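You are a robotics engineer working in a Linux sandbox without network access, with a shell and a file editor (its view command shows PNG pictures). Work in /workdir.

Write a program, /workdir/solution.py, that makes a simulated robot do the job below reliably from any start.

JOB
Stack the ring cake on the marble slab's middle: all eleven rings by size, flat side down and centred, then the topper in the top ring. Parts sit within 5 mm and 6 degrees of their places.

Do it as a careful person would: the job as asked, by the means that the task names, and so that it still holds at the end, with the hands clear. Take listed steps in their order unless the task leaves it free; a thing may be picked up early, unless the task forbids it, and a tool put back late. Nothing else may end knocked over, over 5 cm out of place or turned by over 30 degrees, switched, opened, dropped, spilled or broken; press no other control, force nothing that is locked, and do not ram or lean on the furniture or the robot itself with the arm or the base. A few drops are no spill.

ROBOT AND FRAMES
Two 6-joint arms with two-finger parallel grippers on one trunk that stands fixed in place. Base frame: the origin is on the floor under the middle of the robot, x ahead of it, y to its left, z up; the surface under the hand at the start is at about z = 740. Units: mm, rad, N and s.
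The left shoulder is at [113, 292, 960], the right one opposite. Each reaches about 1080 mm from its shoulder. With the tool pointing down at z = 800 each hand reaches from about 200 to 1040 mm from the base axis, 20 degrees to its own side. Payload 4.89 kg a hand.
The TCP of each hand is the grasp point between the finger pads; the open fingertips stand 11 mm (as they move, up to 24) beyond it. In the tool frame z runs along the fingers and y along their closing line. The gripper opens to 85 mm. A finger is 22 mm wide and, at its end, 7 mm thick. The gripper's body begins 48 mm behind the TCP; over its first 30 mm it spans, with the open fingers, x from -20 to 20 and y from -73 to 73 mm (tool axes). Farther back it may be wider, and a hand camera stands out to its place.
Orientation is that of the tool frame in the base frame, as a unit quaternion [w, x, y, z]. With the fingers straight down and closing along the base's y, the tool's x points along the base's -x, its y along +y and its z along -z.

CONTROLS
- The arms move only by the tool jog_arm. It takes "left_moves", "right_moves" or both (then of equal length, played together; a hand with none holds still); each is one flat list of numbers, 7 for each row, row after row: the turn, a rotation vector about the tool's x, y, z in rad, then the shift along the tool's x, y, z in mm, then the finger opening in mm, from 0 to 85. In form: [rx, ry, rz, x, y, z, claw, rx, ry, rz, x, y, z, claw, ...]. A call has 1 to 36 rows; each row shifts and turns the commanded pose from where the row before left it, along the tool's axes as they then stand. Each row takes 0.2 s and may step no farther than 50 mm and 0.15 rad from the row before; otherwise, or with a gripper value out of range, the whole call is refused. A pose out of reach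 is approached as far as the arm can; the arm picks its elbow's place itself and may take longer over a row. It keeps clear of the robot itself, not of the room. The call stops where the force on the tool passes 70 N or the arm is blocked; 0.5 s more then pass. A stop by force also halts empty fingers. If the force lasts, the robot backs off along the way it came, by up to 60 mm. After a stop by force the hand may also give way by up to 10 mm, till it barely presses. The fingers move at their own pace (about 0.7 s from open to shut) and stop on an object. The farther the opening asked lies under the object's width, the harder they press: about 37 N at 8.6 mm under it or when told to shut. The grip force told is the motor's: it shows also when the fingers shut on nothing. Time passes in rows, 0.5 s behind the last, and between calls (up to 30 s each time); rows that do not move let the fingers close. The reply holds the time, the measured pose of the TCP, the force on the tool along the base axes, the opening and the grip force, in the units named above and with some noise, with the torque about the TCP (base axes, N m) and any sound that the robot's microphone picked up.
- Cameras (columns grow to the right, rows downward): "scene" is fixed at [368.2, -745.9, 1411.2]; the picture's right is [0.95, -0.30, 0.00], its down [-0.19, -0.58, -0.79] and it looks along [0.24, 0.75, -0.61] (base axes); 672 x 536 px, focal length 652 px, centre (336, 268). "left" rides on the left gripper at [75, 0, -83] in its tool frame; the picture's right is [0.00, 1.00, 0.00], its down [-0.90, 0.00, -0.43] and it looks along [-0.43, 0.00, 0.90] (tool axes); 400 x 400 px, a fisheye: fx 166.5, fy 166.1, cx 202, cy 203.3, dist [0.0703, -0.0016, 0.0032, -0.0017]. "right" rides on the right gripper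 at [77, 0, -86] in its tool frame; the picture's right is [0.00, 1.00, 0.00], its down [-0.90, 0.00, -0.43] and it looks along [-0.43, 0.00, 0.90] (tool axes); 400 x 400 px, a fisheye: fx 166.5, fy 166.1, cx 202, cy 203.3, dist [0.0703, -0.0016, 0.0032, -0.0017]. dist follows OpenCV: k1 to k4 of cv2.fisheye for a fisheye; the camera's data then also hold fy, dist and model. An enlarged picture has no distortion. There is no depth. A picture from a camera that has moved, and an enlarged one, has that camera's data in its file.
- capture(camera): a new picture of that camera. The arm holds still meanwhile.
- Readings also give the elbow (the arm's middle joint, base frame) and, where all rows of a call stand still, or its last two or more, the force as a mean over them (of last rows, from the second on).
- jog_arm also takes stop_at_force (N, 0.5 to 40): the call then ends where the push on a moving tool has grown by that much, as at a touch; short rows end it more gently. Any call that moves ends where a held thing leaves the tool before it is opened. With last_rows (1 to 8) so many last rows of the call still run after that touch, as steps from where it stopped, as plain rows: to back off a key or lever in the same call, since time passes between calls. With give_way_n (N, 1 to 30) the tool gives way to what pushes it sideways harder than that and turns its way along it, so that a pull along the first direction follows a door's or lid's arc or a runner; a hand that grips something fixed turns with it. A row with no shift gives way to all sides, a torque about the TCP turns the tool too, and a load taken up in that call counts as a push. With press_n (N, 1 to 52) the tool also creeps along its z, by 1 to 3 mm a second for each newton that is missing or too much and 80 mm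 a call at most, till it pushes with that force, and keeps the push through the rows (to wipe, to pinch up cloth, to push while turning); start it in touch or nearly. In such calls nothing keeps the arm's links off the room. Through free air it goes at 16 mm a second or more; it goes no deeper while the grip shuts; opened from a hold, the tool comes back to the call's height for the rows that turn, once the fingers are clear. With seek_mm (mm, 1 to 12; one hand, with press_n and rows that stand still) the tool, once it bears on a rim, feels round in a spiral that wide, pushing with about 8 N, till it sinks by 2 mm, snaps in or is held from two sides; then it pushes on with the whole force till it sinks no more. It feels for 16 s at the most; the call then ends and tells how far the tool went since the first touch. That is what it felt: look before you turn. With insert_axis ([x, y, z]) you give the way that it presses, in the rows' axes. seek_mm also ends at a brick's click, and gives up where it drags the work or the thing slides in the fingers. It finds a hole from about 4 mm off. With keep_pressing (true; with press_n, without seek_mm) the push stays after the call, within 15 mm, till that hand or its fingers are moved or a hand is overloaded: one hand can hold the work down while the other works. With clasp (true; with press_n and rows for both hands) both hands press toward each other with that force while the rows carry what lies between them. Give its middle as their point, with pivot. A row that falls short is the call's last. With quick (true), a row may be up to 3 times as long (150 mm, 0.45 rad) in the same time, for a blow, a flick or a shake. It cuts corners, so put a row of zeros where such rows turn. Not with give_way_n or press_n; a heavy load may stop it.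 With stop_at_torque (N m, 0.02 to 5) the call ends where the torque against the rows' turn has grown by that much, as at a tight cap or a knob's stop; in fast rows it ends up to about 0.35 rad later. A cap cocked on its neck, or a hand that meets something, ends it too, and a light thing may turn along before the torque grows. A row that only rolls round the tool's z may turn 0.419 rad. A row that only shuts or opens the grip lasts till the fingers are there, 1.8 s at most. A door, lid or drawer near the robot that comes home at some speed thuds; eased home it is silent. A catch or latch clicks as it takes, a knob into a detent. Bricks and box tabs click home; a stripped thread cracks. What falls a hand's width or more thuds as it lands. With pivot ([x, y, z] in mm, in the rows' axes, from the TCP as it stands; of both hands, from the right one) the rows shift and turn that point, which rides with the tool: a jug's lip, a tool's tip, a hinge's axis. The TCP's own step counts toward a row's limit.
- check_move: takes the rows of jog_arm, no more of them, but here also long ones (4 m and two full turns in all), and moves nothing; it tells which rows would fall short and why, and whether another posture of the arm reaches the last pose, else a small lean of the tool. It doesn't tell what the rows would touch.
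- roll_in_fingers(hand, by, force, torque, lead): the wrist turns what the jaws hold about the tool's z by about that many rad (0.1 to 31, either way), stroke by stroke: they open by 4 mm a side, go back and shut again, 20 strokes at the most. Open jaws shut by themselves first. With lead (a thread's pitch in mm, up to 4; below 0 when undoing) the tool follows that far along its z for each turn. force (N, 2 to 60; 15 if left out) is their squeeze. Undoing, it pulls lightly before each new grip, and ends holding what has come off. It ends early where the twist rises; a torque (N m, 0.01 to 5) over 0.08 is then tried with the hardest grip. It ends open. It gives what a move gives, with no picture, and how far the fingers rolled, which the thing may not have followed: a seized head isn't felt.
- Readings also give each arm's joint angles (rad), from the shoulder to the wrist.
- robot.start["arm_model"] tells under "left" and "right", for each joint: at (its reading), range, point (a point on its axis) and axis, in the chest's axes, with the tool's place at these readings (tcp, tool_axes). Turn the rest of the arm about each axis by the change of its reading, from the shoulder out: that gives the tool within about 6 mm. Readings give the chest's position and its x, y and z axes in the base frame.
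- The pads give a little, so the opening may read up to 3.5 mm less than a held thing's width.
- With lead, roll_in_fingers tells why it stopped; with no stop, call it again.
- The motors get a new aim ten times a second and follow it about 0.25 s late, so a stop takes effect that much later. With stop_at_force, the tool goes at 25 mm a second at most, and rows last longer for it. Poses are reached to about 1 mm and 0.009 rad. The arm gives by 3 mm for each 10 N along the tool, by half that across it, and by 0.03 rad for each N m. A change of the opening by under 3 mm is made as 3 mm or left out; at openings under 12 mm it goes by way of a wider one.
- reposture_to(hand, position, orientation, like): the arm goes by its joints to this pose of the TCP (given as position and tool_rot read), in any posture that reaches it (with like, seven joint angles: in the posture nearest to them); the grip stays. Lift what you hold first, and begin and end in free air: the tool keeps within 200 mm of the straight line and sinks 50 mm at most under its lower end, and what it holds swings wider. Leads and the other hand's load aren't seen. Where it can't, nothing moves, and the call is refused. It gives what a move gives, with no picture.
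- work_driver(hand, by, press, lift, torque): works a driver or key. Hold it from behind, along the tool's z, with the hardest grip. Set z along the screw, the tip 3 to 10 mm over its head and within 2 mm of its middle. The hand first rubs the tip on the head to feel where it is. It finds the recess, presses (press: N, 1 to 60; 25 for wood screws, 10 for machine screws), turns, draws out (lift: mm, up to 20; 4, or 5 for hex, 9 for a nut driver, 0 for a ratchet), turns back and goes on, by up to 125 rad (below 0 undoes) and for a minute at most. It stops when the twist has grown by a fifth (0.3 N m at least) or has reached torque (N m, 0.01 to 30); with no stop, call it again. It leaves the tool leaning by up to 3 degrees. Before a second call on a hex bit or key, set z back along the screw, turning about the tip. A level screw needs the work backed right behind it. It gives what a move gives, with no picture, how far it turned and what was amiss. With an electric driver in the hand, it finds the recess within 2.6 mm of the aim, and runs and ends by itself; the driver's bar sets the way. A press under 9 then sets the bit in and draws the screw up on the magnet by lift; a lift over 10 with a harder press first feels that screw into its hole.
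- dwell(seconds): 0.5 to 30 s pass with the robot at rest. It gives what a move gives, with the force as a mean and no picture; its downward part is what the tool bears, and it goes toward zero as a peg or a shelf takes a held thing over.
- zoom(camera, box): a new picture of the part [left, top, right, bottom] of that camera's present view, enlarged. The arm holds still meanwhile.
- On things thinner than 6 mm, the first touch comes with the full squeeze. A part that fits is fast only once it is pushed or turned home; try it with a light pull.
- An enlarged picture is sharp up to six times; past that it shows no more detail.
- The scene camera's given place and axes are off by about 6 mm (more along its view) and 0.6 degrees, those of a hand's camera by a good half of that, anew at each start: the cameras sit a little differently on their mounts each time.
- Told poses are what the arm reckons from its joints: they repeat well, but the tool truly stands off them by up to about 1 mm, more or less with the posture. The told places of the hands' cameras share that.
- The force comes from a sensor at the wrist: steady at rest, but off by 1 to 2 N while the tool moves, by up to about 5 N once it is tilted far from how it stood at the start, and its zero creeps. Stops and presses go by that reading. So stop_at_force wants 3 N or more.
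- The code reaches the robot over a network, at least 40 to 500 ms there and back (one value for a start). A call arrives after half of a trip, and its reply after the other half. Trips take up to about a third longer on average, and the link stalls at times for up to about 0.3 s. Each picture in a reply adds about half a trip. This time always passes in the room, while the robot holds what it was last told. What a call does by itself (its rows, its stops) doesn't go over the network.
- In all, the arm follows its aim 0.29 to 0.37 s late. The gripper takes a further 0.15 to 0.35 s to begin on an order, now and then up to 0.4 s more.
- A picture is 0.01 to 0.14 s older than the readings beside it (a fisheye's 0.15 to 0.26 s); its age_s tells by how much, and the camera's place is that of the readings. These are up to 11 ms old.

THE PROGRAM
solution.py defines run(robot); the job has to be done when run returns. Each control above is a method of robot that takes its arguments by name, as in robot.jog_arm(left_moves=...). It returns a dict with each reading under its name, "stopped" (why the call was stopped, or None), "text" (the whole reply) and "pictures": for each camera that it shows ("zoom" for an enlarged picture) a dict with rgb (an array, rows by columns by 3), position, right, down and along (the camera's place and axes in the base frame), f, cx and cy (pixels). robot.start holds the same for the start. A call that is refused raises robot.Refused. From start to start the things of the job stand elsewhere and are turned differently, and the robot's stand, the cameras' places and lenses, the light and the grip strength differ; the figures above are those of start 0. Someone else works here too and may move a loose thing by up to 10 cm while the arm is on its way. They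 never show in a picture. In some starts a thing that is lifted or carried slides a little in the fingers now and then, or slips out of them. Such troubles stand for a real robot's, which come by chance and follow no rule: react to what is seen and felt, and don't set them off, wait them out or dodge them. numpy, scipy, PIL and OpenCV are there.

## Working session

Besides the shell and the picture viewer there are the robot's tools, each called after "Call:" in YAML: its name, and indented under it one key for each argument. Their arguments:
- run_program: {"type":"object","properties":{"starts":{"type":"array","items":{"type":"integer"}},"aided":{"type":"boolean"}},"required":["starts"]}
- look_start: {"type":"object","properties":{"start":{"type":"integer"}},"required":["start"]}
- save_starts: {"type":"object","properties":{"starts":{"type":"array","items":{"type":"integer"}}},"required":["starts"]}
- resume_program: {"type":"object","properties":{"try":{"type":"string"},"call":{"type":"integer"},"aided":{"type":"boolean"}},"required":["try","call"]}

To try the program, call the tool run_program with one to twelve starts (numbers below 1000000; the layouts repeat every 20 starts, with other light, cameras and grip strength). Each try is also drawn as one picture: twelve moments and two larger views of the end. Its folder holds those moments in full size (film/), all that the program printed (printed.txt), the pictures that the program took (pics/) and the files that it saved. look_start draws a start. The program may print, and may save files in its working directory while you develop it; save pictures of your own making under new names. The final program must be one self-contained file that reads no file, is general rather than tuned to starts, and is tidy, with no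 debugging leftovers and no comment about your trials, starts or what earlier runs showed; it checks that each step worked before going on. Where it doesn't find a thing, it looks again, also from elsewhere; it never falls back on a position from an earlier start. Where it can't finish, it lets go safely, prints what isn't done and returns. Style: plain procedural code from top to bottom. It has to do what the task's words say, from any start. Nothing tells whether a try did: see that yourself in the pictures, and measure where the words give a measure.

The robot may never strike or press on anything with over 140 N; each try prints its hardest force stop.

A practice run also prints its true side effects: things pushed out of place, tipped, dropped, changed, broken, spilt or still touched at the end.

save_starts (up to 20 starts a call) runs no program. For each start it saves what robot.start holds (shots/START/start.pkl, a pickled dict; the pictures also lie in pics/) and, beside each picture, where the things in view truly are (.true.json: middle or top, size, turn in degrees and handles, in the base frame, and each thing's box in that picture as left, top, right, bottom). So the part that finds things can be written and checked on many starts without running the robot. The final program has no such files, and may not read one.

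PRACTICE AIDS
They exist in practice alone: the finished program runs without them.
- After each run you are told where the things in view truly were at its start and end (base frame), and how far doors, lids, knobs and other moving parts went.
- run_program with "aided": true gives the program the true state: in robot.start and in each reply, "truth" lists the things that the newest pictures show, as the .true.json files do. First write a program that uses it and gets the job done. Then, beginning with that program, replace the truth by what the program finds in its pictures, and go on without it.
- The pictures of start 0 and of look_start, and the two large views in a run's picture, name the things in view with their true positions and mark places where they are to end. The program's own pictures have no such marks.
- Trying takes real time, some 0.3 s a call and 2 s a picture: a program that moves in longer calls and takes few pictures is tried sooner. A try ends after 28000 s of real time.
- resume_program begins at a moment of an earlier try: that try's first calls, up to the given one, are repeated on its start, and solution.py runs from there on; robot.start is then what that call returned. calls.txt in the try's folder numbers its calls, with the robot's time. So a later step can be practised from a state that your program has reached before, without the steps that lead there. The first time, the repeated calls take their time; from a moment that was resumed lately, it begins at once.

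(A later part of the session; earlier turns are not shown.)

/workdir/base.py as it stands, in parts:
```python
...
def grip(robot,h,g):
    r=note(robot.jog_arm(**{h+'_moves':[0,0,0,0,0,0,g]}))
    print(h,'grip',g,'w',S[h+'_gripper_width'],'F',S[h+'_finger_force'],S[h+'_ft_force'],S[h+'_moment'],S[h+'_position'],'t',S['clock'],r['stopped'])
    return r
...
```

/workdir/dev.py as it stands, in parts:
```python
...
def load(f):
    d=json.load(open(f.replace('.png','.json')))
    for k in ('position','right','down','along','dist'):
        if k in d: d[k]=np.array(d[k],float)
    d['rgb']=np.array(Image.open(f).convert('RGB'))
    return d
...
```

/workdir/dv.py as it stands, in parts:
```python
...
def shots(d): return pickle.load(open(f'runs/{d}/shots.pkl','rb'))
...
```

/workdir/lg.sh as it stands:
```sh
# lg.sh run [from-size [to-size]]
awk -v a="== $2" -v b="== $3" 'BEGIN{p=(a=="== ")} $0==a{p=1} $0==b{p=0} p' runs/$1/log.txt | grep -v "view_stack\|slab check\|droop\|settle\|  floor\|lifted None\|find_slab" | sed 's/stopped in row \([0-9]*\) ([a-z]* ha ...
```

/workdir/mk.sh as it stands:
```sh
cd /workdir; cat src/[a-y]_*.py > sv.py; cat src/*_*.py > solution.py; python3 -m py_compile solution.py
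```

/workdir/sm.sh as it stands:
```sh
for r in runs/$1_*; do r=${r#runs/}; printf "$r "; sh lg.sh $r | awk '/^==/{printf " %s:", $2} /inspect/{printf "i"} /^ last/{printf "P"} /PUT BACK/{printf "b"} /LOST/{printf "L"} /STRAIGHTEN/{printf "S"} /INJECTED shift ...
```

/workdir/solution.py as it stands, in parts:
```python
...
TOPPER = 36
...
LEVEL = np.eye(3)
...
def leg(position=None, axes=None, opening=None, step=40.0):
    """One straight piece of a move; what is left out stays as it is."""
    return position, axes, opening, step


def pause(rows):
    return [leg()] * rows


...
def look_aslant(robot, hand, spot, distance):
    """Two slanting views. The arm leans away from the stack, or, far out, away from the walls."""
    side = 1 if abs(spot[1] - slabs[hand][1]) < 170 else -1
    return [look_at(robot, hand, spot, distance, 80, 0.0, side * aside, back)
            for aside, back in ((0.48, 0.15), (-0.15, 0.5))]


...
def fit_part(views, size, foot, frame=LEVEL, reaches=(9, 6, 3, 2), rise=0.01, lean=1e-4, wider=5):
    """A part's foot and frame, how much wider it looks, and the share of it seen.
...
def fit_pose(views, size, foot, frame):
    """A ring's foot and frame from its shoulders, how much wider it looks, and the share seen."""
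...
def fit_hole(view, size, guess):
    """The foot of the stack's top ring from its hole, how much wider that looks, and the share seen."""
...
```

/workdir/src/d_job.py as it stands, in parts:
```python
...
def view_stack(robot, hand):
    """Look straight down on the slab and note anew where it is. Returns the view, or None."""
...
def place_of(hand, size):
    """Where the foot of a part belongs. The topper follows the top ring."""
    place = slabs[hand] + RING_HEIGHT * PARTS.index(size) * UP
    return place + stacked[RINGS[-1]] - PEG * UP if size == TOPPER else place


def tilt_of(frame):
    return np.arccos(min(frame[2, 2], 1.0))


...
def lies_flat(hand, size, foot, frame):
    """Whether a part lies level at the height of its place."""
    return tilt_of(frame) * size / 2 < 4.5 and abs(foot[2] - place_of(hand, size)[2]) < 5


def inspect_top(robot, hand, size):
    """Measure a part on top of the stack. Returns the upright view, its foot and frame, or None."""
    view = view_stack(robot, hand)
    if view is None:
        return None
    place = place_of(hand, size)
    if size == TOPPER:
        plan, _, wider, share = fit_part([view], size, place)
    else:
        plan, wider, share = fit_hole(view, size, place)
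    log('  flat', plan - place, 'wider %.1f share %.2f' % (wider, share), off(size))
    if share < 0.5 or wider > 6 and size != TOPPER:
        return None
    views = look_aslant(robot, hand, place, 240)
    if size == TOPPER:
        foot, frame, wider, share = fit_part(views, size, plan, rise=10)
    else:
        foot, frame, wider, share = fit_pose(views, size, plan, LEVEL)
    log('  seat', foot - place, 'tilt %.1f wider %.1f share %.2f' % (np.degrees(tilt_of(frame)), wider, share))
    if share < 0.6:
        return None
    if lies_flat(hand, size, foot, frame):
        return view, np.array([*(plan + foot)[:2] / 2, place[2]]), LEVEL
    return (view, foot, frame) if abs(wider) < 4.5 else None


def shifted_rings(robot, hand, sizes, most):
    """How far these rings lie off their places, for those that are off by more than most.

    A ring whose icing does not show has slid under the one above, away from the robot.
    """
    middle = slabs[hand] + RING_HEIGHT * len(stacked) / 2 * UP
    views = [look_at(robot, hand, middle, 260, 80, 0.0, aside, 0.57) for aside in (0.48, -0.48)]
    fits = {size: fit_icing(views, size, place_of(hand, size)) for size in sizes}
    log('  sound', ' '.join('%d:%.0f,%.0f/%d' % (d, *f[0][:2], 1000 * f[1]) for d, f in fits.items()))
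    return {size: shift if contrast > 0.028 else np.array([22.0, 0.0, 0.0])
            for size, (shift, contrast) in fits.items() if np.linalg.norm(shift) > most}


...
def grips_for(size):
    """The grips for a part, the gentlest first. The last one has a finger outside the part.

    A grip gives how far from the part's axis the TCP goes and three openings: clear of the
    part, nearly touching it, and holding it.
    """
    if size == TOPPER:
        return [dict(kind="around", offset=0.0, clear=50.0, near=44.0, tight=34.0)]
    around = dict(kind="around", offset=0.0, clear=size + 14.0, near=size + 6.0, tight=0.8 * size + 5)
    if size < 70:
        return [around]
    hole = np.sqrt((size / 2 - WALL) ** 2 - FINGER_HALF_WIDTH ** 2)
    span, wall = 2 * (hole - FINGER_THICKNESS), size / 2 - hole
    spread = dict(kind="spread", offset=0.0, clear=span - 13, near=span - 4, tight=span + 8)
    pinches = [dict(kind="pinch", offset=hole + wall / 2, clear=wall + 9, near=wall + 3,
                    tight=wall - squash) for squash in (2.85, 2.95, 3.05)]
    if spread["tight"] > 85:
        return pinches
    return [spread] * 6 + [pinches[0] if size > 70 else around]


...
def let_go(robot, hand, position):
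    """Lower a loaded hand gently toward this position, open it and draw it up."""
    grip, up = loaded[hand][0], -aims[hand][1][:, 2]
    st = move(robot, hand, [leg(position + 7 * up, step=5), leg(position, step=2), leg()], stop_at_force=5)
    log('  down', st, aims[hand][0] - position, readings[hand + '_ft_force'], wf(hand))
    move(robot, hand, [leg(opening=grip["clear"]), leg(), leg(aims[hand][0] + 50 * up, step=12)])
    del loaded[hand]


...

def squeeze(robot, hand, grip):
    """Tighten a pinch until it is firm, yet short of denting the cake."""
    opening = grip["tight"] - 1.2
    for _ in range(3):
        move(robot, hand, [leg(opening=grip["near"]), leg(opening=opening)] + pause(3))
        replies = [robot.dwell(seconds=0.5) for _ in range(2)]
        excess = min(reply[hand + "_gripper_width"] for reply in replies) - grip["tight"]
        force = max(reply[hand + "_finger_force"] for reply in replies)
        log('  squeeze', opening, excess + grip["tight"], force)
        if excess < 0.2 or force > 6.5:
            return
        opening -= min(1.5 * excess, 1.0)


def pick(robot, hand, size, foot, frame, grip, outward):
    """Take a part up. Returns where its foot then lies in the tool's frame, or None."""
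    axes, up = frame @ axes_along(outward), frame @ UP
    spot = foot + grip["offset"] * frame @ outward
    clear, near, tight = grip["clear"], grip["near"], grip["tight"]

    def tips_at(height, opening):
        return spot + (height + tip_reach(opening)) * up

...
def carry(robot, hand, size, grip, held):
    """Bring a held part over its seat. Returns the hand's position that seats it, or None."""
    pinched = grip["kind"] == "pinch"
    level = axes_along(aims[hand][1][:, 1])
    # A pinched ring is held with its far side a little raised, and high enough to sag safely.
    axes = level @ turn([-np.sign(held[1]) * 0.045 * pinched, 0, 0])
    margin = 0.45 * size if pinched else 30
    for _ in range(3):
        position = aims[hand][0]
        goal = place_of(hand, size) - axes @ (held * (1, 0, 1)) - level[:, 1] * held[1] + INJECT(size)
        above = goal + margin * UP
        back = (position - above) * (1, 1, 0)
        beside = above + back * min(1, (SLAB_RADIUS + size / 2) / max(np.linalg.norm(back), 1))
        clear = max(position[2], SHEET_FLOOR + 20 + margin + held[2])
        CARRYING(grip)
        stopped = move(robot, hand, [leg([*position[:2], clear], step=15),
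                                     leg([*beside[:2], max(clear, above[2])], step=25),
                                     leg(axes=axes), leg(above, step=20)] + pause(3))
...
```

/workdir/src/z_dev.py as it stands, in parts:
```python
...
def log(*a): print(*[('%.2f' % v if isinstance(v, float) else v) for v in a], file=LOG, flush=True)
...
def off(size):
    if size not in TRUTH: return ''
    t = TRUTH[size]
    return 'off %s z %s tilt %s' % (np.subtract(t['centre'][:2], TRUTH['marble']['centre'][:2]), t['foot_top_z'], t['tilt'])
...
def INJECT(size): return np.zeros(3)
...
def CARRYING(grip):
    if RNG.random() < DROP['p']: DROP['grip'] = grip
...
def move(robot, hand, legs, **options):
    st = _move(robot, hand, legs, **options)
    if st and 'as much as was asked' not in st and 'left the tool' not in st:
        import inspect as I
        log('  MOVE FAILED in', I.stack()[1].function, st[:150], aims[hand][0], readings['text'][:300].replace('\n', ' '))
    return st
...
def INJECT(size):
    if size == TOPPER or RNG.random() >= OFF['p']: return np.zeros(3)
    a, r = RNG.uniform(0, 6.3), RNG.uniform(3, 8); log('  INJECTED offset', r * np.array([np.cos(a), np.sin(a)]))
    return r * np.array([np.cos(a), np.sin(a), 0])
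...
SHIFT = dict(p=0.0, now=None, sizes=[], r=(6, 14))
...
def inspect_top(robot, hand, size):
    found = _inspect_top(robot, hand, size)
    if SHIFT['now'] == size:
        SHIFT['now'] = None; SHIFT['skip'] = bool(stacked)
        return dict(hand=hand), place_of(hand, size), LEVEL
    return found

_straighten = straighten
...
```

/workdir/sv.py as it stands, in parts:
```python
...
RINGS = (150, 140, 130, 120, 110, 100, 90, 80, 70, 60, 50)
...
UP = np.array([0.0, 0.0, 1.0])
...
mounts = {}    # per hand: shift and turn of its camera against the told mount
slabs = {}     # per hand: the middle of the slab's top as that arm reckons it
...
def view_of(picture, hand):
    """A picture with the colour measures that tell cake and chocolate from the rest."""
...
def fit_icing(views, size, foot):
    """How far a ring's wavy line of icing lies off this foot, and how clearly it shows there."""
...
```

```bash
cd /workdir; sh sm.sh 067; F='squeeze\|held true\|down None'; sh lg.sh 067_start116 130 | grep -v "$F" | head -16; echo; sh lg.sh 067_start117 140 | grep -v "$F" | head -34; echo;  sh lg.sh 067_start114 110 100 | grep -v "$F" | head -12; echo;  sh lg.sh 067_start115 70 | grep -v "$F" | head -16
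```

```text
067_start114  150:. 140:iP#ofs 130:iPofsSnfsnfs 120:. 110:iP#of 100:iPofsPofsPofsPofsPofsPofsPofsPofsPbfsPofsiiiiiii GAVEUP
067_start115 ! 150:. 140:iP#ofs 130:iPofsSnfsnfs 120:. 110:!iP#ofs 100:iPofsSnfsnfs 90:. 80:iP#of 70:iPofsSnfiiiiiiii GAVEUP
067_start116  150:. 140:iP#ofs 130:iPofsSnfiiPofsPofsPofsPfsPofsPofsPfsPofsPofsPfsPofsPofsPofsPofsPfsPofsPofsPfsPfsPofsPofsPo GAVEUP
067_start117  150:iPbiPbiPoblfiPbiPbiPoblfiPbiPobfiiPliPbl. 140:iPbiP#loLfs 130:iPofsPofsPloLfi!i!i!i!i!i!i!i!i!i!i!i!i!i!i!i!i!i!i!i!i! GAVEUP
== 130
 inspect 130 left [567.1 257.5 742.9] tilt 0.5 wider 0.5 share 1.00 err [-1. -0.5 -1.1] tt 0
 last pinch dir -147 ph 0 [ 0.7 -0.2 0. ] wider 1.2 share 0.80 err [-0.2 -0.7]
 over None w14.3 F4.5 true [ 0.4 56.6 19.6] tilt 2 off [-1. 0.] z [846.0, 867.0] tilt 2
 flat [-4.8 0.2 0. ] wider -6.2 share 0.71 off [-2. -2.] z [790.0, 806.0] tilt 0
 seat [-1.6 -2.1 -0.9] tilt 0.2 wider 0.1 share 0.99
 sound 150:-2,0/42 140:-11,3/70
 STRAIGHTEN 140 off [-11. 4.] z [774.0, 790.0] tilt 0
 nudged None [0.0, 0.6, -0.2]
 flat [-0.2 1. 0. ] wider 10.5 share 0.73 off [-16. -29.] z [768.0, 815.0] tilt 14
 inspect 130 right [620.1 60.6 773.4] tilt 0.5 wider 10.3 share 0.88 err [ 59.1 48.5 -10.6] tt 14
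 inspect 130 right [563.3 13.1 783.5] tilt 14.4 wider 0.1 share 0.89 err [ 0.8 -0.2 -0.8] tt 14
 last pinch dir -71 ph 3 [1.6 2. 0. ] wider 0.9 share 0.49 err [3.9 3.1]
 over None w14.3 F3.6 true [-1.7 55.6 20.6] tilt 2 off [ 3. -1.] z [846.0, 868.0] tilt 2
 flat [9.9 2.6 0. ] wider -4.7 share 0.57 off [4. 1.] z [751.0, 831.0] tilt 24
 seat [ 6.7 1.8 -6.3] tilt 23.5 wider 0.1 share 0.89

== 140
 inspect 140 right [ 848.5 -371.2 742.8] tilt 0.4 wider 1.3 share 1.00 err [ 0.5 -0.2 -1.2] tt 0
 last pinch dir 40 ph 0 [ 0. -0.2 0. ] wider 1.0 share 0.69 err [ 0.5 -0.4]
 PUT BACK
 inspect 140 right [ 849.2 -372.6 742.7] tilt 0.5 wider 1.5 share 1.00 err [ 0.2 -0.6 -1.3] tt 0
 last pinch dir 19 ph 0 [-0.1 -0.4 0. ] wider 1.3 share 0.72 err [ 0.1 -1. ]
 INJECTED shift [ 7.6 -2.4]
 over LEFT6 w12.5 F0.0 true [-38.3 -52.6 102. ] tilt 0 off [ 118. -350.] z [744.0, 760.0] tilt 0
 LOST
 flat [-0.5 -1.3 0. ] wider 5.8 share 1.00 off [ 118. -350.] z [744.0, 760.0] tilt 0
 seat [ -0.9 -1.4 -17.3] tilt 0.3 wider 10.8 share 1.00
== 130
 inspect 130 left [714. 198.5 742.7] tilt 0.1 wider 0.9 share 1.00 err [-1. 0.5 -1.3] tt 0
 last pinch dir 11 ph 1 [-0.7 -0.1 -0. ] wider 1.0 share 0.76 err [-1.7 0.4]
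 over None w14.3 F4.5 true [ -0.2 -57.3 24.6] tilt 4 off [-2. -1.] z [837.0, 865.0] tilt 4
 flat [ 3.1 -0.9 0. ] wider -3.8 share 1.00 off [ 3. -1.] z [774.0, 790.0] tilt 0
 seat [ 3.9 -0.6 -17.7] tilt 0.2 wider 1.0 share 0.96
 last pinch dir 31 ph -1 [-0.6 0. 0. ] wider -0.1 share 0.59 err [-1.5 0.4]
 over None w14.0 F4.0 true [ 0.2 -57. 18.7] tilt 1 off [-2. 0.] z [849.0, 869.0] tilt 1
 flat [1. 5.7 0. ] wider -3.9 share 1.00 off [0. 6.] z [774.0, 790.0] tilt 0
 seat [ 0.8 5.8 -16. ] tilt 2.1 wider 2.1 share 0.83
 last pinch dir 11 ph 3 [ 0.5 1.9 -0. ] wider -2.5 share 0.68 err [-0.3 1.4]
 over LEFT7 w13.3 F0.0 true [ 1.9 41.1 103. ] tilt 20 off [90. 20.] z [731.0, 809.0] tilt 20
 LOST
 flat [-2.9 -1.9 0. ] wider 10.8 share 0.90 off [90. 20.] z [731.0, 808.0] tilt 20
 inspect 130 left [828. 0.2 760.1] tilt 20.5 wider 1.5 share 0.91 err [-0.2 -0.2 -1.4] tt 20
 MOVE FAILED in pick the pose was not reached [822.8 51.4 862.9] clock: 775.7 left_position: [822.8, 51.4, 862.9] left_tool_r
 inspect 130 left [828.2 0.1 760. ] tilt 20.5 wider 1.7 share 0.92 err [-0. -0.3 -1.6] tt 20
 MOVE FAILED in pick the pose was not reached [823.1 49.7 863.2] clock: 791.0 left_position: [823.1, 49.7, 863.2] left_tool_r
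 inspect 130 left [828.2 0.1 760. ] tilt 20.5 wider 1.8 share 0.92 err [-0. -0.4 -1.5] tt 20
 MOVE FAILED in pick the pose was not reached [821.8 50.2 863.4] clock: 806.4 left_position: [821.8, 50.2, 863.4] left_tool_r
 inspect 130 left [828.1 0.2 760.1] tilt 20.6 wider 1.7 share 0.91 err [-0.1 -0.2 -1.4] tt 20
 MOVE FAILED in pick the pose was not reached [822.1 50.2 863.7] clock: 821.6 left_position: [822.1, 50.2, 863.7] left_tool_r
 inspect 130 left [828.2 0.3 760. ] tilt 20.5 wider 1.7 share 0.92 err [-0.1 -0.2 -1.5] tt 20

== 110
 inspect 110 right [ 713.2 -270.7 743.4] tilt 0.2 wider 0.6 share 1.00 err [-0.7 0.3 -0.6] tt 0
 last spread dir 115 ph 0 [ 0.8 -0.1 0. ] wider 0.7 share 0.68 err [0. 0.2]
 is_held [-0.9 0.4 -0.3] share 0.65
 INJECTED shift [ 5.1 -5.3]
 over None w69.2 F0.1 true [ -36.6 -237.9 119.7] tilt 0 off [ 138. -205.] z [744.0, 760.0] tilt 0
 flat [-0.7 0.9 0. ] wider 6.1 share 1.00 off [ 138. -205.] z [744.0, 760.0] tilt 0

== 70
 inspect 70 left [847.9 376.8 742.9] tilt 0.7 wider 1.0 share 1.00 err [-1. -0.2 -1.1] tt 0
 last spread dir -90 ph -5 [ 1. -0.2 0. ] wider 0.7 share 0.75 err [-0. -0.4]
 is_held [ 1.1 -0.2 -0.7] share 0.66
 over None w25.7 F0.0 true [ 0. 0.9 16.5] tilt 0 off [0. 2.] z [916.0, 932.0] tilt 0
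 flat [-0.3 1.8 0. ] wider 0.6 share 0.99 off [0. 2.] z [886.0, 902.0] tilt 0
 seat [-2.1 1.6 0.9] tilt 3.5 wider -0.8 share 0.77
 sound 90:0,-2/86 80:5,-16/71
 STRAIGHTEN 80 off [ 6. -15.] z [870.0, 886.0] tilt 0
 nudged None [-0.9, -0.2, -0.2]
 flat [-0.5 1. 0. ] wider 9.6 share 0.57 off [-6. 19.] z [886.0, 902.0] tilt 0
 inspect 70 left [739.8 53.2 747.4] tilt 25.7 wider -5.1 share 0.19 err [ 0.3 -8.3 -139.4] tt 0
 inspect 70 right [724.2 5.5 759.2] tilt 16.0 wider 0.7 share 0.41 err [ -12.6 -52.5 -127.1] tt 0
 inspect 70 right [702.9 66.7 767.7] tilt 23.1 wider 0.7 share 0.33 err [ -34.3 11.3 -118.9] tt 0
 inspect 70 right [663.4 21.4 770.2] tilt 60.9 wider 0.2 share 0.13 err [ -81.3 -40.6 -119.9] tt 0
 inspect: nothing at [746.4 19.5 744. ]
```

```bash
cd /workdir; awk '/^== 150/{p=1} /^== 130/{p=0} p' runs/067_start117/log.txt | grep -v "view_stack\|slab check\|floor\|inspect\|down\|PUT" | sed 's/stopped in row \([0-9]*\) ([a-z]* hand): the held thing left the tool; the commanded pose is now the measured one/LEFT\1/; s/size \[[^]]*\]//; s/expected.*//; s/  */ /g; s/wider.*//' | awk '/^ last/{printf "\n"} {printf "%s |", $0}' | sed "s/droop \[('\([-0-9.]*\)[^)]*, '\([0-9.]*\)'), ('\([-0-9.]*\)[^)]*, '\([0-9.]*\)')\]/dr \1(\2) \3(\4)/g; s/lifted None//; s/last pinch//; s/squeeze/sq/g" | cut -c1-330
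```

```text
== 150 |
  dir 153 ph -2 [ 1.1 -0. -0. ]  | sq 12.98 14.30 5.50 |  w14.3 F4.8 | held true [ 0.7 -64.9 35.4] tilt 15  | dr -0.25(0.57) -0.26(0.57) |
  dir 174 ph -3 [ 1.5 0.1 -0. ]  | sq 12.88 14.30 4.00 | sq 12.56 14.00 4.60 |  w14.3 F6.3 | held true [ 0.4 -64.3 35.4] tilt 15  | dr -0.26(0.58) -0.26(0.59) |
  dir 131 ph -1 [ 1.2 -0.6 -0. ]  | sq 12.78 14.30 6.00 | sq 12.31 14.00 6.20 |  w14.0 F5.2 | held true [ -0.8 -66.8 23.4] tilt 6  | dr -0.13(0.61) -0.13(0.61) | over None w14.3 F5.7 true [ -0.1 -62.2 45.8] tilt 20 off [-3. 3.] z [762.0, 851.0] tilt 20 | dr -0.06(0.22) -0.46(0.57) | flat [0. 0. 0.]  |
  dir 153 ph -1 [ 1.4 -0.5 -0. ]  | sq 12.98 14.30 5.10 |  w14.3 F5.2 | held true [ 0.2 -64.9 35.5] tilt 15  | dr -0.28(0.57) -0.28(0.56) |
  dir 176 ph -2 [ 1.4 0.3 -0. ]  | sq 12.88 14.30 4.60 | sq 12.56 14.00 4.90 |  w14.3 F5.3 | held true [ 0.5 -64.6 35.6] tilt 15  | dr -0.25(0.56) -0.26(0.55) |
  dir 131 ph -2 [ 1.2 -0.7 -0. ]  | sq 12.78 14.30 5.30 | sq 12.31 14.00 6.20 |  w14.0 F5.2 | held true [ 0.1 -65.8 28.3] tilt 9  | dr -0.17(0.60) -0.17(0.61) | over None w14.0 F5.4 true [ -0.3 -61.7 45.8] tilt 20 off [-4. 3.] z [763.0, 851.0] tilt 20 | dr -0.04(0.22) -0.47(0.53) | flat [0. 0. 0.]  |
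  dir 175 ph -3 [ 1.3 0.1 -0. ]  | sq 12.98 14.30 4.10 |  w14.3 F4.2 | held true [ -0.6 -64.1 35.4] tilt 15  | dr -0.26(0.60) -0.25(0.61) |
  dir 155 ph -2 [ 1.4 -0.1 -0. ]  | sq 12.88 14.30 5.50 | sq 12.56 14.30 5.80 | sq 12.24 14.00 5.90 |  w14.0 F5.2 | held true [ 0.1 -66. 22.8] tilt 5  | dr -0.11(0.65) -0.11(0.66) | over None w14.0 F6.1 true [ -0.2 -60.7 44.8] tilt 20 off [-6. 2.] z [767.0, 849.0] tilt 20 | dr 0.04(0.20) -0.55(0.51) | flat [-9.2 9.2 0. ]  |
  dir -94 ph -1 [ 1. -0.1 0. ]  | sq 12.98 14.30 4.90 | lifted LEFT5 w12.7 F0.1 |
  dir -70 ph -1 [1.1 0.2 0. ]  | sq 12.88 14.30 5.50 | sq 12.56 14.00 6.00 |  w14.0 F4.9 | held true [ 0.1 65. 36.2] tilt 22  | dr 0.02(0.31) 0.25(0.53) |
  dir -115 ph -0 [ 0.9 -0.4 0. ]  | sq 12.78 14.30 5.50 | sq 12.31 14.00 6.00 |  w14.0 F5.1 | held true [ 0.4 65.9 18.2] tilt 8  | dr 0.03(0.49) 0.02(0.49) | over None w14.0 F5.2 true [ 0.3 66.1 18.1] tilt 3 off [-2. -1.] z [824.0, 849.0] tilt 3 | dr 0.01(0.54) 0.02(0.54) | flat [-0.6 -1.3 0. ]  | seat [-0.7 -0.2 -1.3] tilt 0.8 
  dir 40 ph 0 [ 0. -0.2 0. ]  | sq 13.08 14.30 4.70 |  w14.3 F4.6 | held true [ -0.5 -60.9 34.9] tilt 15  | dr -0.25(0.60) -0.25(0.60) |
  dir 19 ph 0 [-0.1 -0.4 0. ]  | sq 12.98 14.30 4.90 |  w14.3 F4.9 | held true [ 0.3 -60.5 27.4] tilt 10  | dr -0.14(0.65) -0.14(0.65) | INJECTED shift [ 7.6 -2.4] | over LEFT6 w12.5 F0.0 true [-38.3 -52.6 102. ] tilt 0 off [ 118. -350.] z [744.0, 760.0] tilt 0 | LOST | flat [-0.5 -1.3 0. ]  | seat [ -0.9 -1.4 -17.3] tilt 0.3  |
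```

```bash
cd /workdir; grep "floor" runs/067_start117/log.txt | head -14 | tr '\n' ' '; echo; grep "floor" runs/067_start115/log.txt | head -4 | tr '\n' ' '; echo; ls -d runs/*start17; for r in $(ls -d runs/*start17); do awk '/^== 150/{p=1} /^== 120/{p=0} p' $r/log.txt | grep "last\|floor\|squeeze\|held\|over" | cut -c1-110; done | tail -32
```

```text
  floor True -0.03   floor True -0.23   floor True -0.03   floor True -0.03   floor True -0.03   floor True 0.07   floor True 0.07   floor True 0.07   floor False 2.50   floor False 2.50   floor False 2.50   floor True -0.72   floor True -1.02   floor True -0.01 
  floor True -0.03   floor True 0.58   floor True -0.01   floor True 0.42 
runs/041_start17
runs/043_start17
  floor True 0.09
  held true [ 0.2 56.3 17.9] tilt 0 size [130.0, 130.0, 16.0] expected [ 0.  56.4 24.5]
  over None w12.7 F0.0 true [127.  109.7  89.5] tilt 7 size [130.0, 130.0, 16.0] off [-22. 138.] z [742.0, 778
  last pinch dir 14 ph 1 [ 0.2 -1.5 -0. ] wider 2.4 share 0.71 err [-1.  -2.4]
  floor False 2.50
  held true [ -0.9 -56.2  18.3] tilt 7 size [130.0, 130.0, 16.0] expected [  0.  -56.4  26.6]
  over None w13.9 F7.0 true [ -0.9 -56.5  18.2] tilt 3 size [130.0, 130.0, 16.0] off [-1.  0.] z [819.0, 844.0
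  last pinch dir -139 ph -1 [1.4 0.1 0. ] wider 2.1 share 0.72 err [0.6 1.1]
  floor True 0.17
  squeeze 12.60 14.03 6.85
  held true [ 0.1 66.3 17.6] tilt 0 size [150.0, 150.0, 16.0] expected [ 0.  66.5 24.5]
  over None w12.7 F0.1 true [ 66.2 171.4  90.8] tilt 1 size [150.0, 150.0, 16.0] off [ 37. 121.] z [758.0, 777
  last pinch dir -93 ph -0 [1.7 1.1 0. ] wider 2.4 share 0.55 err [0.4 1.4]
  floor False 2.50
  squeeze 12.60 14.40 6.52
  held true [ 0.4 66.4 17.7] tilt 1 size [150.0, 150.0, 16.0] expected [ 0.  66.5 26.6]
  over None w12.7 F0.0 true [-3.5 77.5 89.7] tilt 0 size [150.0, 150.0, 16.0] off [ 3. 14.] z [758.0, 774.0] t
  last pinch dir -140 ph 0 [ 1.2 -0.6  0. ] wider 1.2 share 0.61 err [ 1.7 -2.3]
  floor True 0.08
  squeeze 12.60 14.15 6.97
  held true [ 0.8 61.6 17.5] tilt 0 size [140.0, 140.0, 16.0] expected [-0.  61.4 24.5]
  over None w13.9 F6.5 true [ 1.  61.2 17.3] tilt 2 size [140.0, 140.0, 16.0] off [-1. -1.] z [835.0, 858.0] t
  last pinch dir -147 ph 1 [1.4 0.2 0. ] wider 1.8 share 0.77 err [0.3 0.9]
  floor True 0.19
  squeeze 12.60 13.90 7.15
  held true [ 0.9 55.7 17.9] tilt 0 size [130.0, 130.0, 16.0] expected [ 0.  56.4 24.5]
  over None w12.7 F0.1 true [127.3 110.8 118.1] tilt 7 size [130.0, 130.0, 16.0] off [-22. 139.] z [742.0, 778
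  last pinch dir 14 ph 2 [-0.1 -1.1 -0. ] wider 2.0 share 0.71 err [-1.1 -2.3]
  floor False 2.50
  squeeze 12.60 14.03 6.93
  held true [ -0.9 -56.4  18. ] tilt 7 size [130.0, 130.0, 16.0] expected [  0.  -56.4  26.6]
  over None w13.9 F6.4 true [ -0.6 -56.   18.6] tilt 3 size [130.0, 130.0, 16.0] off [0. 0.] z [847.0, 871.0] 
```

```bash
cd /workdir; cat > t56.py <<'EOF'
import pickle,glob,sys,numpy as np,collections
import sv
from sv import *
sv.log=lambda *a:None
res=collections.defaultdict(list)
for f in sorted(sum([glob.glob(f'runs/{r}/shots.pkl') for r in sys.argv[1:]],[])):
    S=pickle.load(open(f,'rb'))
    for i,s in enumerate(S[:-2]):
        if not s['tag'].endswith('view_stack') or 'aslant' not in S[i+1]['tag']: continue
        n=len(s['stacked'])
        if n>10: continue
        d=RINGS[n]; T=S[i+2]['truth']; h=s['hand']; mounts[h]=s['mount']; slabs[h]=S[i+1]['slab']
        tr=np.subtract(T[d]['centre'],T['marble']['centre']); z=758+16*n
        if np.linalg.norm(tr[:2])>24 or T[d]['tilt']>3 or abs(tr[2]+749-8-z)>3: continue
        views=[view_of(x['pic'],h) for x in S[i+1:i+3]]; foot=np.array([*slabs[h][:2],z])
        sh,c=fit_icing(views,d,foot); sh2,c2=fit_icing(views,d-10,foot+16*UP)
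        res[d].append((np.linalg.norm(sh[:2]-tr[:2]),c,c2))
for d in RINGS: print(d,' '.join('%.0f/%d/%d'%(e,1e3*c,1e3*c2) for e,c,c2 in res[d]))
EOF
python3 t56.py '047_start10[0-7]' '06[37]_start115'
```

```text
150 2/31/11 1/18/14 5/18/16 1/34/11 1/35/11 1/32/11 0/35/13 1/28/9 0/40/14 1/38/12 1/43/11
140 1/61/11 1/68/11 1/77/12 3/59/13 4/57/13 3/65/12 1/74/13 0/65/13 1/78/14 0/65/13 1/60/13 0/87/16 1/63/12 1/62/11
130 1/80/23 1/77/24 1/71/22 1/47/20 1/73/25 0/82/24 1/47/21 2/48/21 0/76/25 1/71/23 1/77/25 1/77/24 1/72/26 1/54/21 1/76/25
120 1/63/14 1/69/16 2/73/16 1/72/15 0/82/16 1/74/17 1/82/16 0/68/15 1/61/13 0/62/15
110 0/67/25 1/69/28 1/77/33 1/72/35 0/79/29 1/67/31 1/88/32 1/68/31 1/85/38 1/65/24 0/59/24
100 1/82/19 1/87/20 1/78/20 1/78/18 1/82/19 0/88/20 1/78/16 1/80/20 1/92/18 1/92/18 2/78/20 1/92/19 2/79/20 1/90/20 1/86/21 1/79/21 1/79/20
90 0/65/33 1/76/36 1/82/41 0/96/39 0/88/35 0/79/40 1/88/41 0/73/37 1/67/38 0/62/33
80 0/79/21 0/80/25 1/77/23 1/77/21 1/77/22 0/75/25 0/76/24 1/73/25 0/97/27
70 1/87/40 1/94/41 1/83/45 1/83/41 1/85/41 1/78/42 1/72/38 1/88/44 1/85/44 1/81/45 1/76/39 1/92/43
60 1/62/28 0/65/30 1/90/34 1/79/28 1/82/28 0/84/32 1/87/33 1/92/32 1/77/38
50 1/88/43 1/68/51 1/76/47 1/79/45 1/74/45 1/78/46 1/73/41 0/96/48
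```

```bash
cd /workdir; cat t52.py | head -30; python3 t52.py 2>&1 | tail -30 | cut -c1-170
```

```text
import glob,pickle,numpy as np,sys
np.set_printoptions(precision=0,suppress=True,linewidth=200)
PARTS=(150,140,130,120,110,100,90,80,70,60,50,36)
# real (not injected) losses between 'held' and 'over': where did the part land
n=0
for f in sorted(glob.glob('runs/0*/shots.pkl')):
    r=f.split('/')[1]
    if int(r[:3])<28 or int(r[:3])>48: continue
    if 'INJECTED drop' in open(f.replace('shots.pkl','log.txt')).read(): continue
    S=pickle.load(open(f,'rb'))
    for a,b in zip(S,S[1:]):
        if a['tag']=='held' and b['tag']=='over' and len(a['stacked'])<12:
            d=PARTS[len(a['stacked'])]
            if d not in b['truth']: continue
            n+=1
            p,q=np.array(a['truth'][d]['centre']),np.array(b['truth'][d]['centre'])
            if np.linalg.norm(q-b['pose'][0])>d/2+25 and (b['pose'][0][2]-q[2])>40:
                print(r,d,'w',a['w'],'moved',q-p,'from slab %.0f'%np.linalg.norm((q-b['truth']['marble']['centre'])[:2]),'tilt',b['truth'][d]['tilt'])
print(n)
033_start3 80 w 38.0 moved [  6. -74. -35.] from slab 318 tilt 0
037_start5 110 w 69.7 moved [ -1.   0. -35.] from slab 276 tilt 0
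038_start8 90 w 48.4 moved [-10. 213. -35.] from slab 178 tilt 0
040_start8 140 w 14.0 moved [-67. 152. -17.] from slab 230 tilt 0
047_start107 130 w 14.4 moved [ 19.   8. -34.] from slab 247 tilt 0
047_start107 100 w 59.6 moved [  1.   0. -35.] from slab 281 tilt 0
047_start109 110 w 70.0 moved [  1.   0. -35.] from slab 257 tilt 0
047_start109 110 w 70.0 moved [  3.  -2. -35.] from slab 262 tilt 0
294
```

```bash
cd /workdir; python3 - <<'EOF'
p='src/d_job.py'; s=open(p).read()
def put(name, nxt, new):
    global s
    a=s.index('def '+name+'('); b=s.index(nxt, a+5); s=s[:a]+new+s[b:]
put('inspect_top', 'def shifted_rings', '''def inspect_top(robot, hand, size):
    """Measure a part on top of the stack. Returns the upright view, its foot and frame, or None."""
    view = view_stack(robot, hand)
    if view is None:
        return None
    place = place_of(hand, size)
    views = look_aslant(robot, hand, place, 240)
    if size == TOPPER:
        plan = fit_part([view], size, place)[0]
        foot, frame, wider, share = fit_part(views, size, plan, rise=10)
    else:
        plan, wider, share = fit_hole(view, size, place)
        log('  flat', plan - place, 'wider %.1f share %.2f' % (wider, share), off(size))
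        if share < 0.5 or abs(wider) > 4:
            plan = place + fit_icing(views, size, place)[0]
        foot, frame, wider, share = fit_pose(views, size, plan, LEVEL)
    log('  seat', foot - place, 'tilt %.1f wider %.1f share %.2f' % (np.degrees(tilt_of(frame)), wider, share), off(size))
    if share < 0.6 or abs(wider) > 5:
        return None
    if lies_flat(hand, size, foot, frame):
        return view, np.array([*(plan + foot)[:2] / 2, place[2]]), LEVEL
    return view, foot, frame


''')
put('squeeze', 'def pick', '''def squeeze(robot, hand, grip):
    """Tighten a pinch until it is firm, yet short of denting the cake."""
    opening = grip["tight"] - 1.2
    for _ in range(3):
        move(robot, hand, [leg(opening=grip["near"]), leg(opening=opening)] + pause(3))
        replies = [robot.dwell(seconds=0.5) for _ in range(3)]
        excess = np.mean([reply[hand + "_gripper_width"] for reply in replies]) - grip["tight"]
        force = max(reply[hand + "_finger_force"] for reply in replies)
        log('  squeeze', opening, excess + grip["tight"], force)
        if excess < 0.15 or force > 8:
            return
        opening -= min(1.5 * excess, 1.0)


''')
s=s.replace('''                    tight=wall - squash) for squash in (2.85, 2.95, 3.05)]''','''                    tight=17 - size / 50 - extra) for extra in (0, 0.2, 0.2, 0.4, 0.4)]''')
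open(p,'w').write(s)
p='src/z_dev.py'; s=open(p).read()
s=s.replace("""    if SHIFT['now'] == size:
        SHIFT['now'] = None; SHIFT['skip'] = bool(stacked)
""","""    if SHIFT['now'] == size:
        SHIFT['now'] = None
        if abs(TRUTH[size]['foot_top_z'][0] - place_of(hand, size)[2]) > 3: return found
        SHIFT['skip'] = bool(stacked)
""")
open(p,'w').write(s)
EOF
grep -h "^  seat" runs/047_*/log.txt | awk '{print $(NF-2)}' | sort -n | sed -n '1p;2p;3p;$p' | tr '\n' ' '; for r in runs/047_*; do awk '/^== 36/{p=1} p&&/^  seat/' $r/log.txt; done
cat > mkfinal.py <<'EOF'
import re,glob,py_compile
s=''.join(open(f).read() for f in sorted(glob.glob('/workdir/src/[a-y]_*.py')))
s=re.sub(r'(?m)^ *(log|CARRYING)\(.*\n','',s)
s=s.replace(' + INJECT(size)','').replace('    st = move(','    move(')
s=re.sub(r", tag='\w+'",'',s)
open('/workdir/solution.py','w').write(s); py_compile.compile('/workdir/solution.py',doraise=True)
EOF
sh mk.sh
```

```text
-2.8 -2.5 -2.1 10.2   seat [-0.2  0.4  1.2] tilt 0.0 wider -0.3 share 0.82
  seat [-1.  -1.1  1.8] tilt 0.0 wider 0.2 share 0.85
  seat [ 0.5 -0.5  0.6] tilt 0.0 wider -0.2 share 0.81
  seat [0.5 0.3 2.6] tilt 0.0 wider 0.3 share 0.86
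  seat [-0.   0.7  0.3] tilt 0.0 wider -0.6 share 0.78
  seat [ 1.1 -0.3 -0.7] tilt 0.0 wider -0.1 share 0.80
  seat [0.2 0.6 2.6] tilt 0.0 wider -0.0 share 0.87
  seat [-2.7  0.7  1.3] tilt 0.0 wider -0.5 share 0.83
  seat [-2.7 -0.3  1.5] tilt 0.0 wider -0.4 share 0.85
  seat [0.2 0.2 2. ] tilt 0.0 wider 0.2 share 0.85
```

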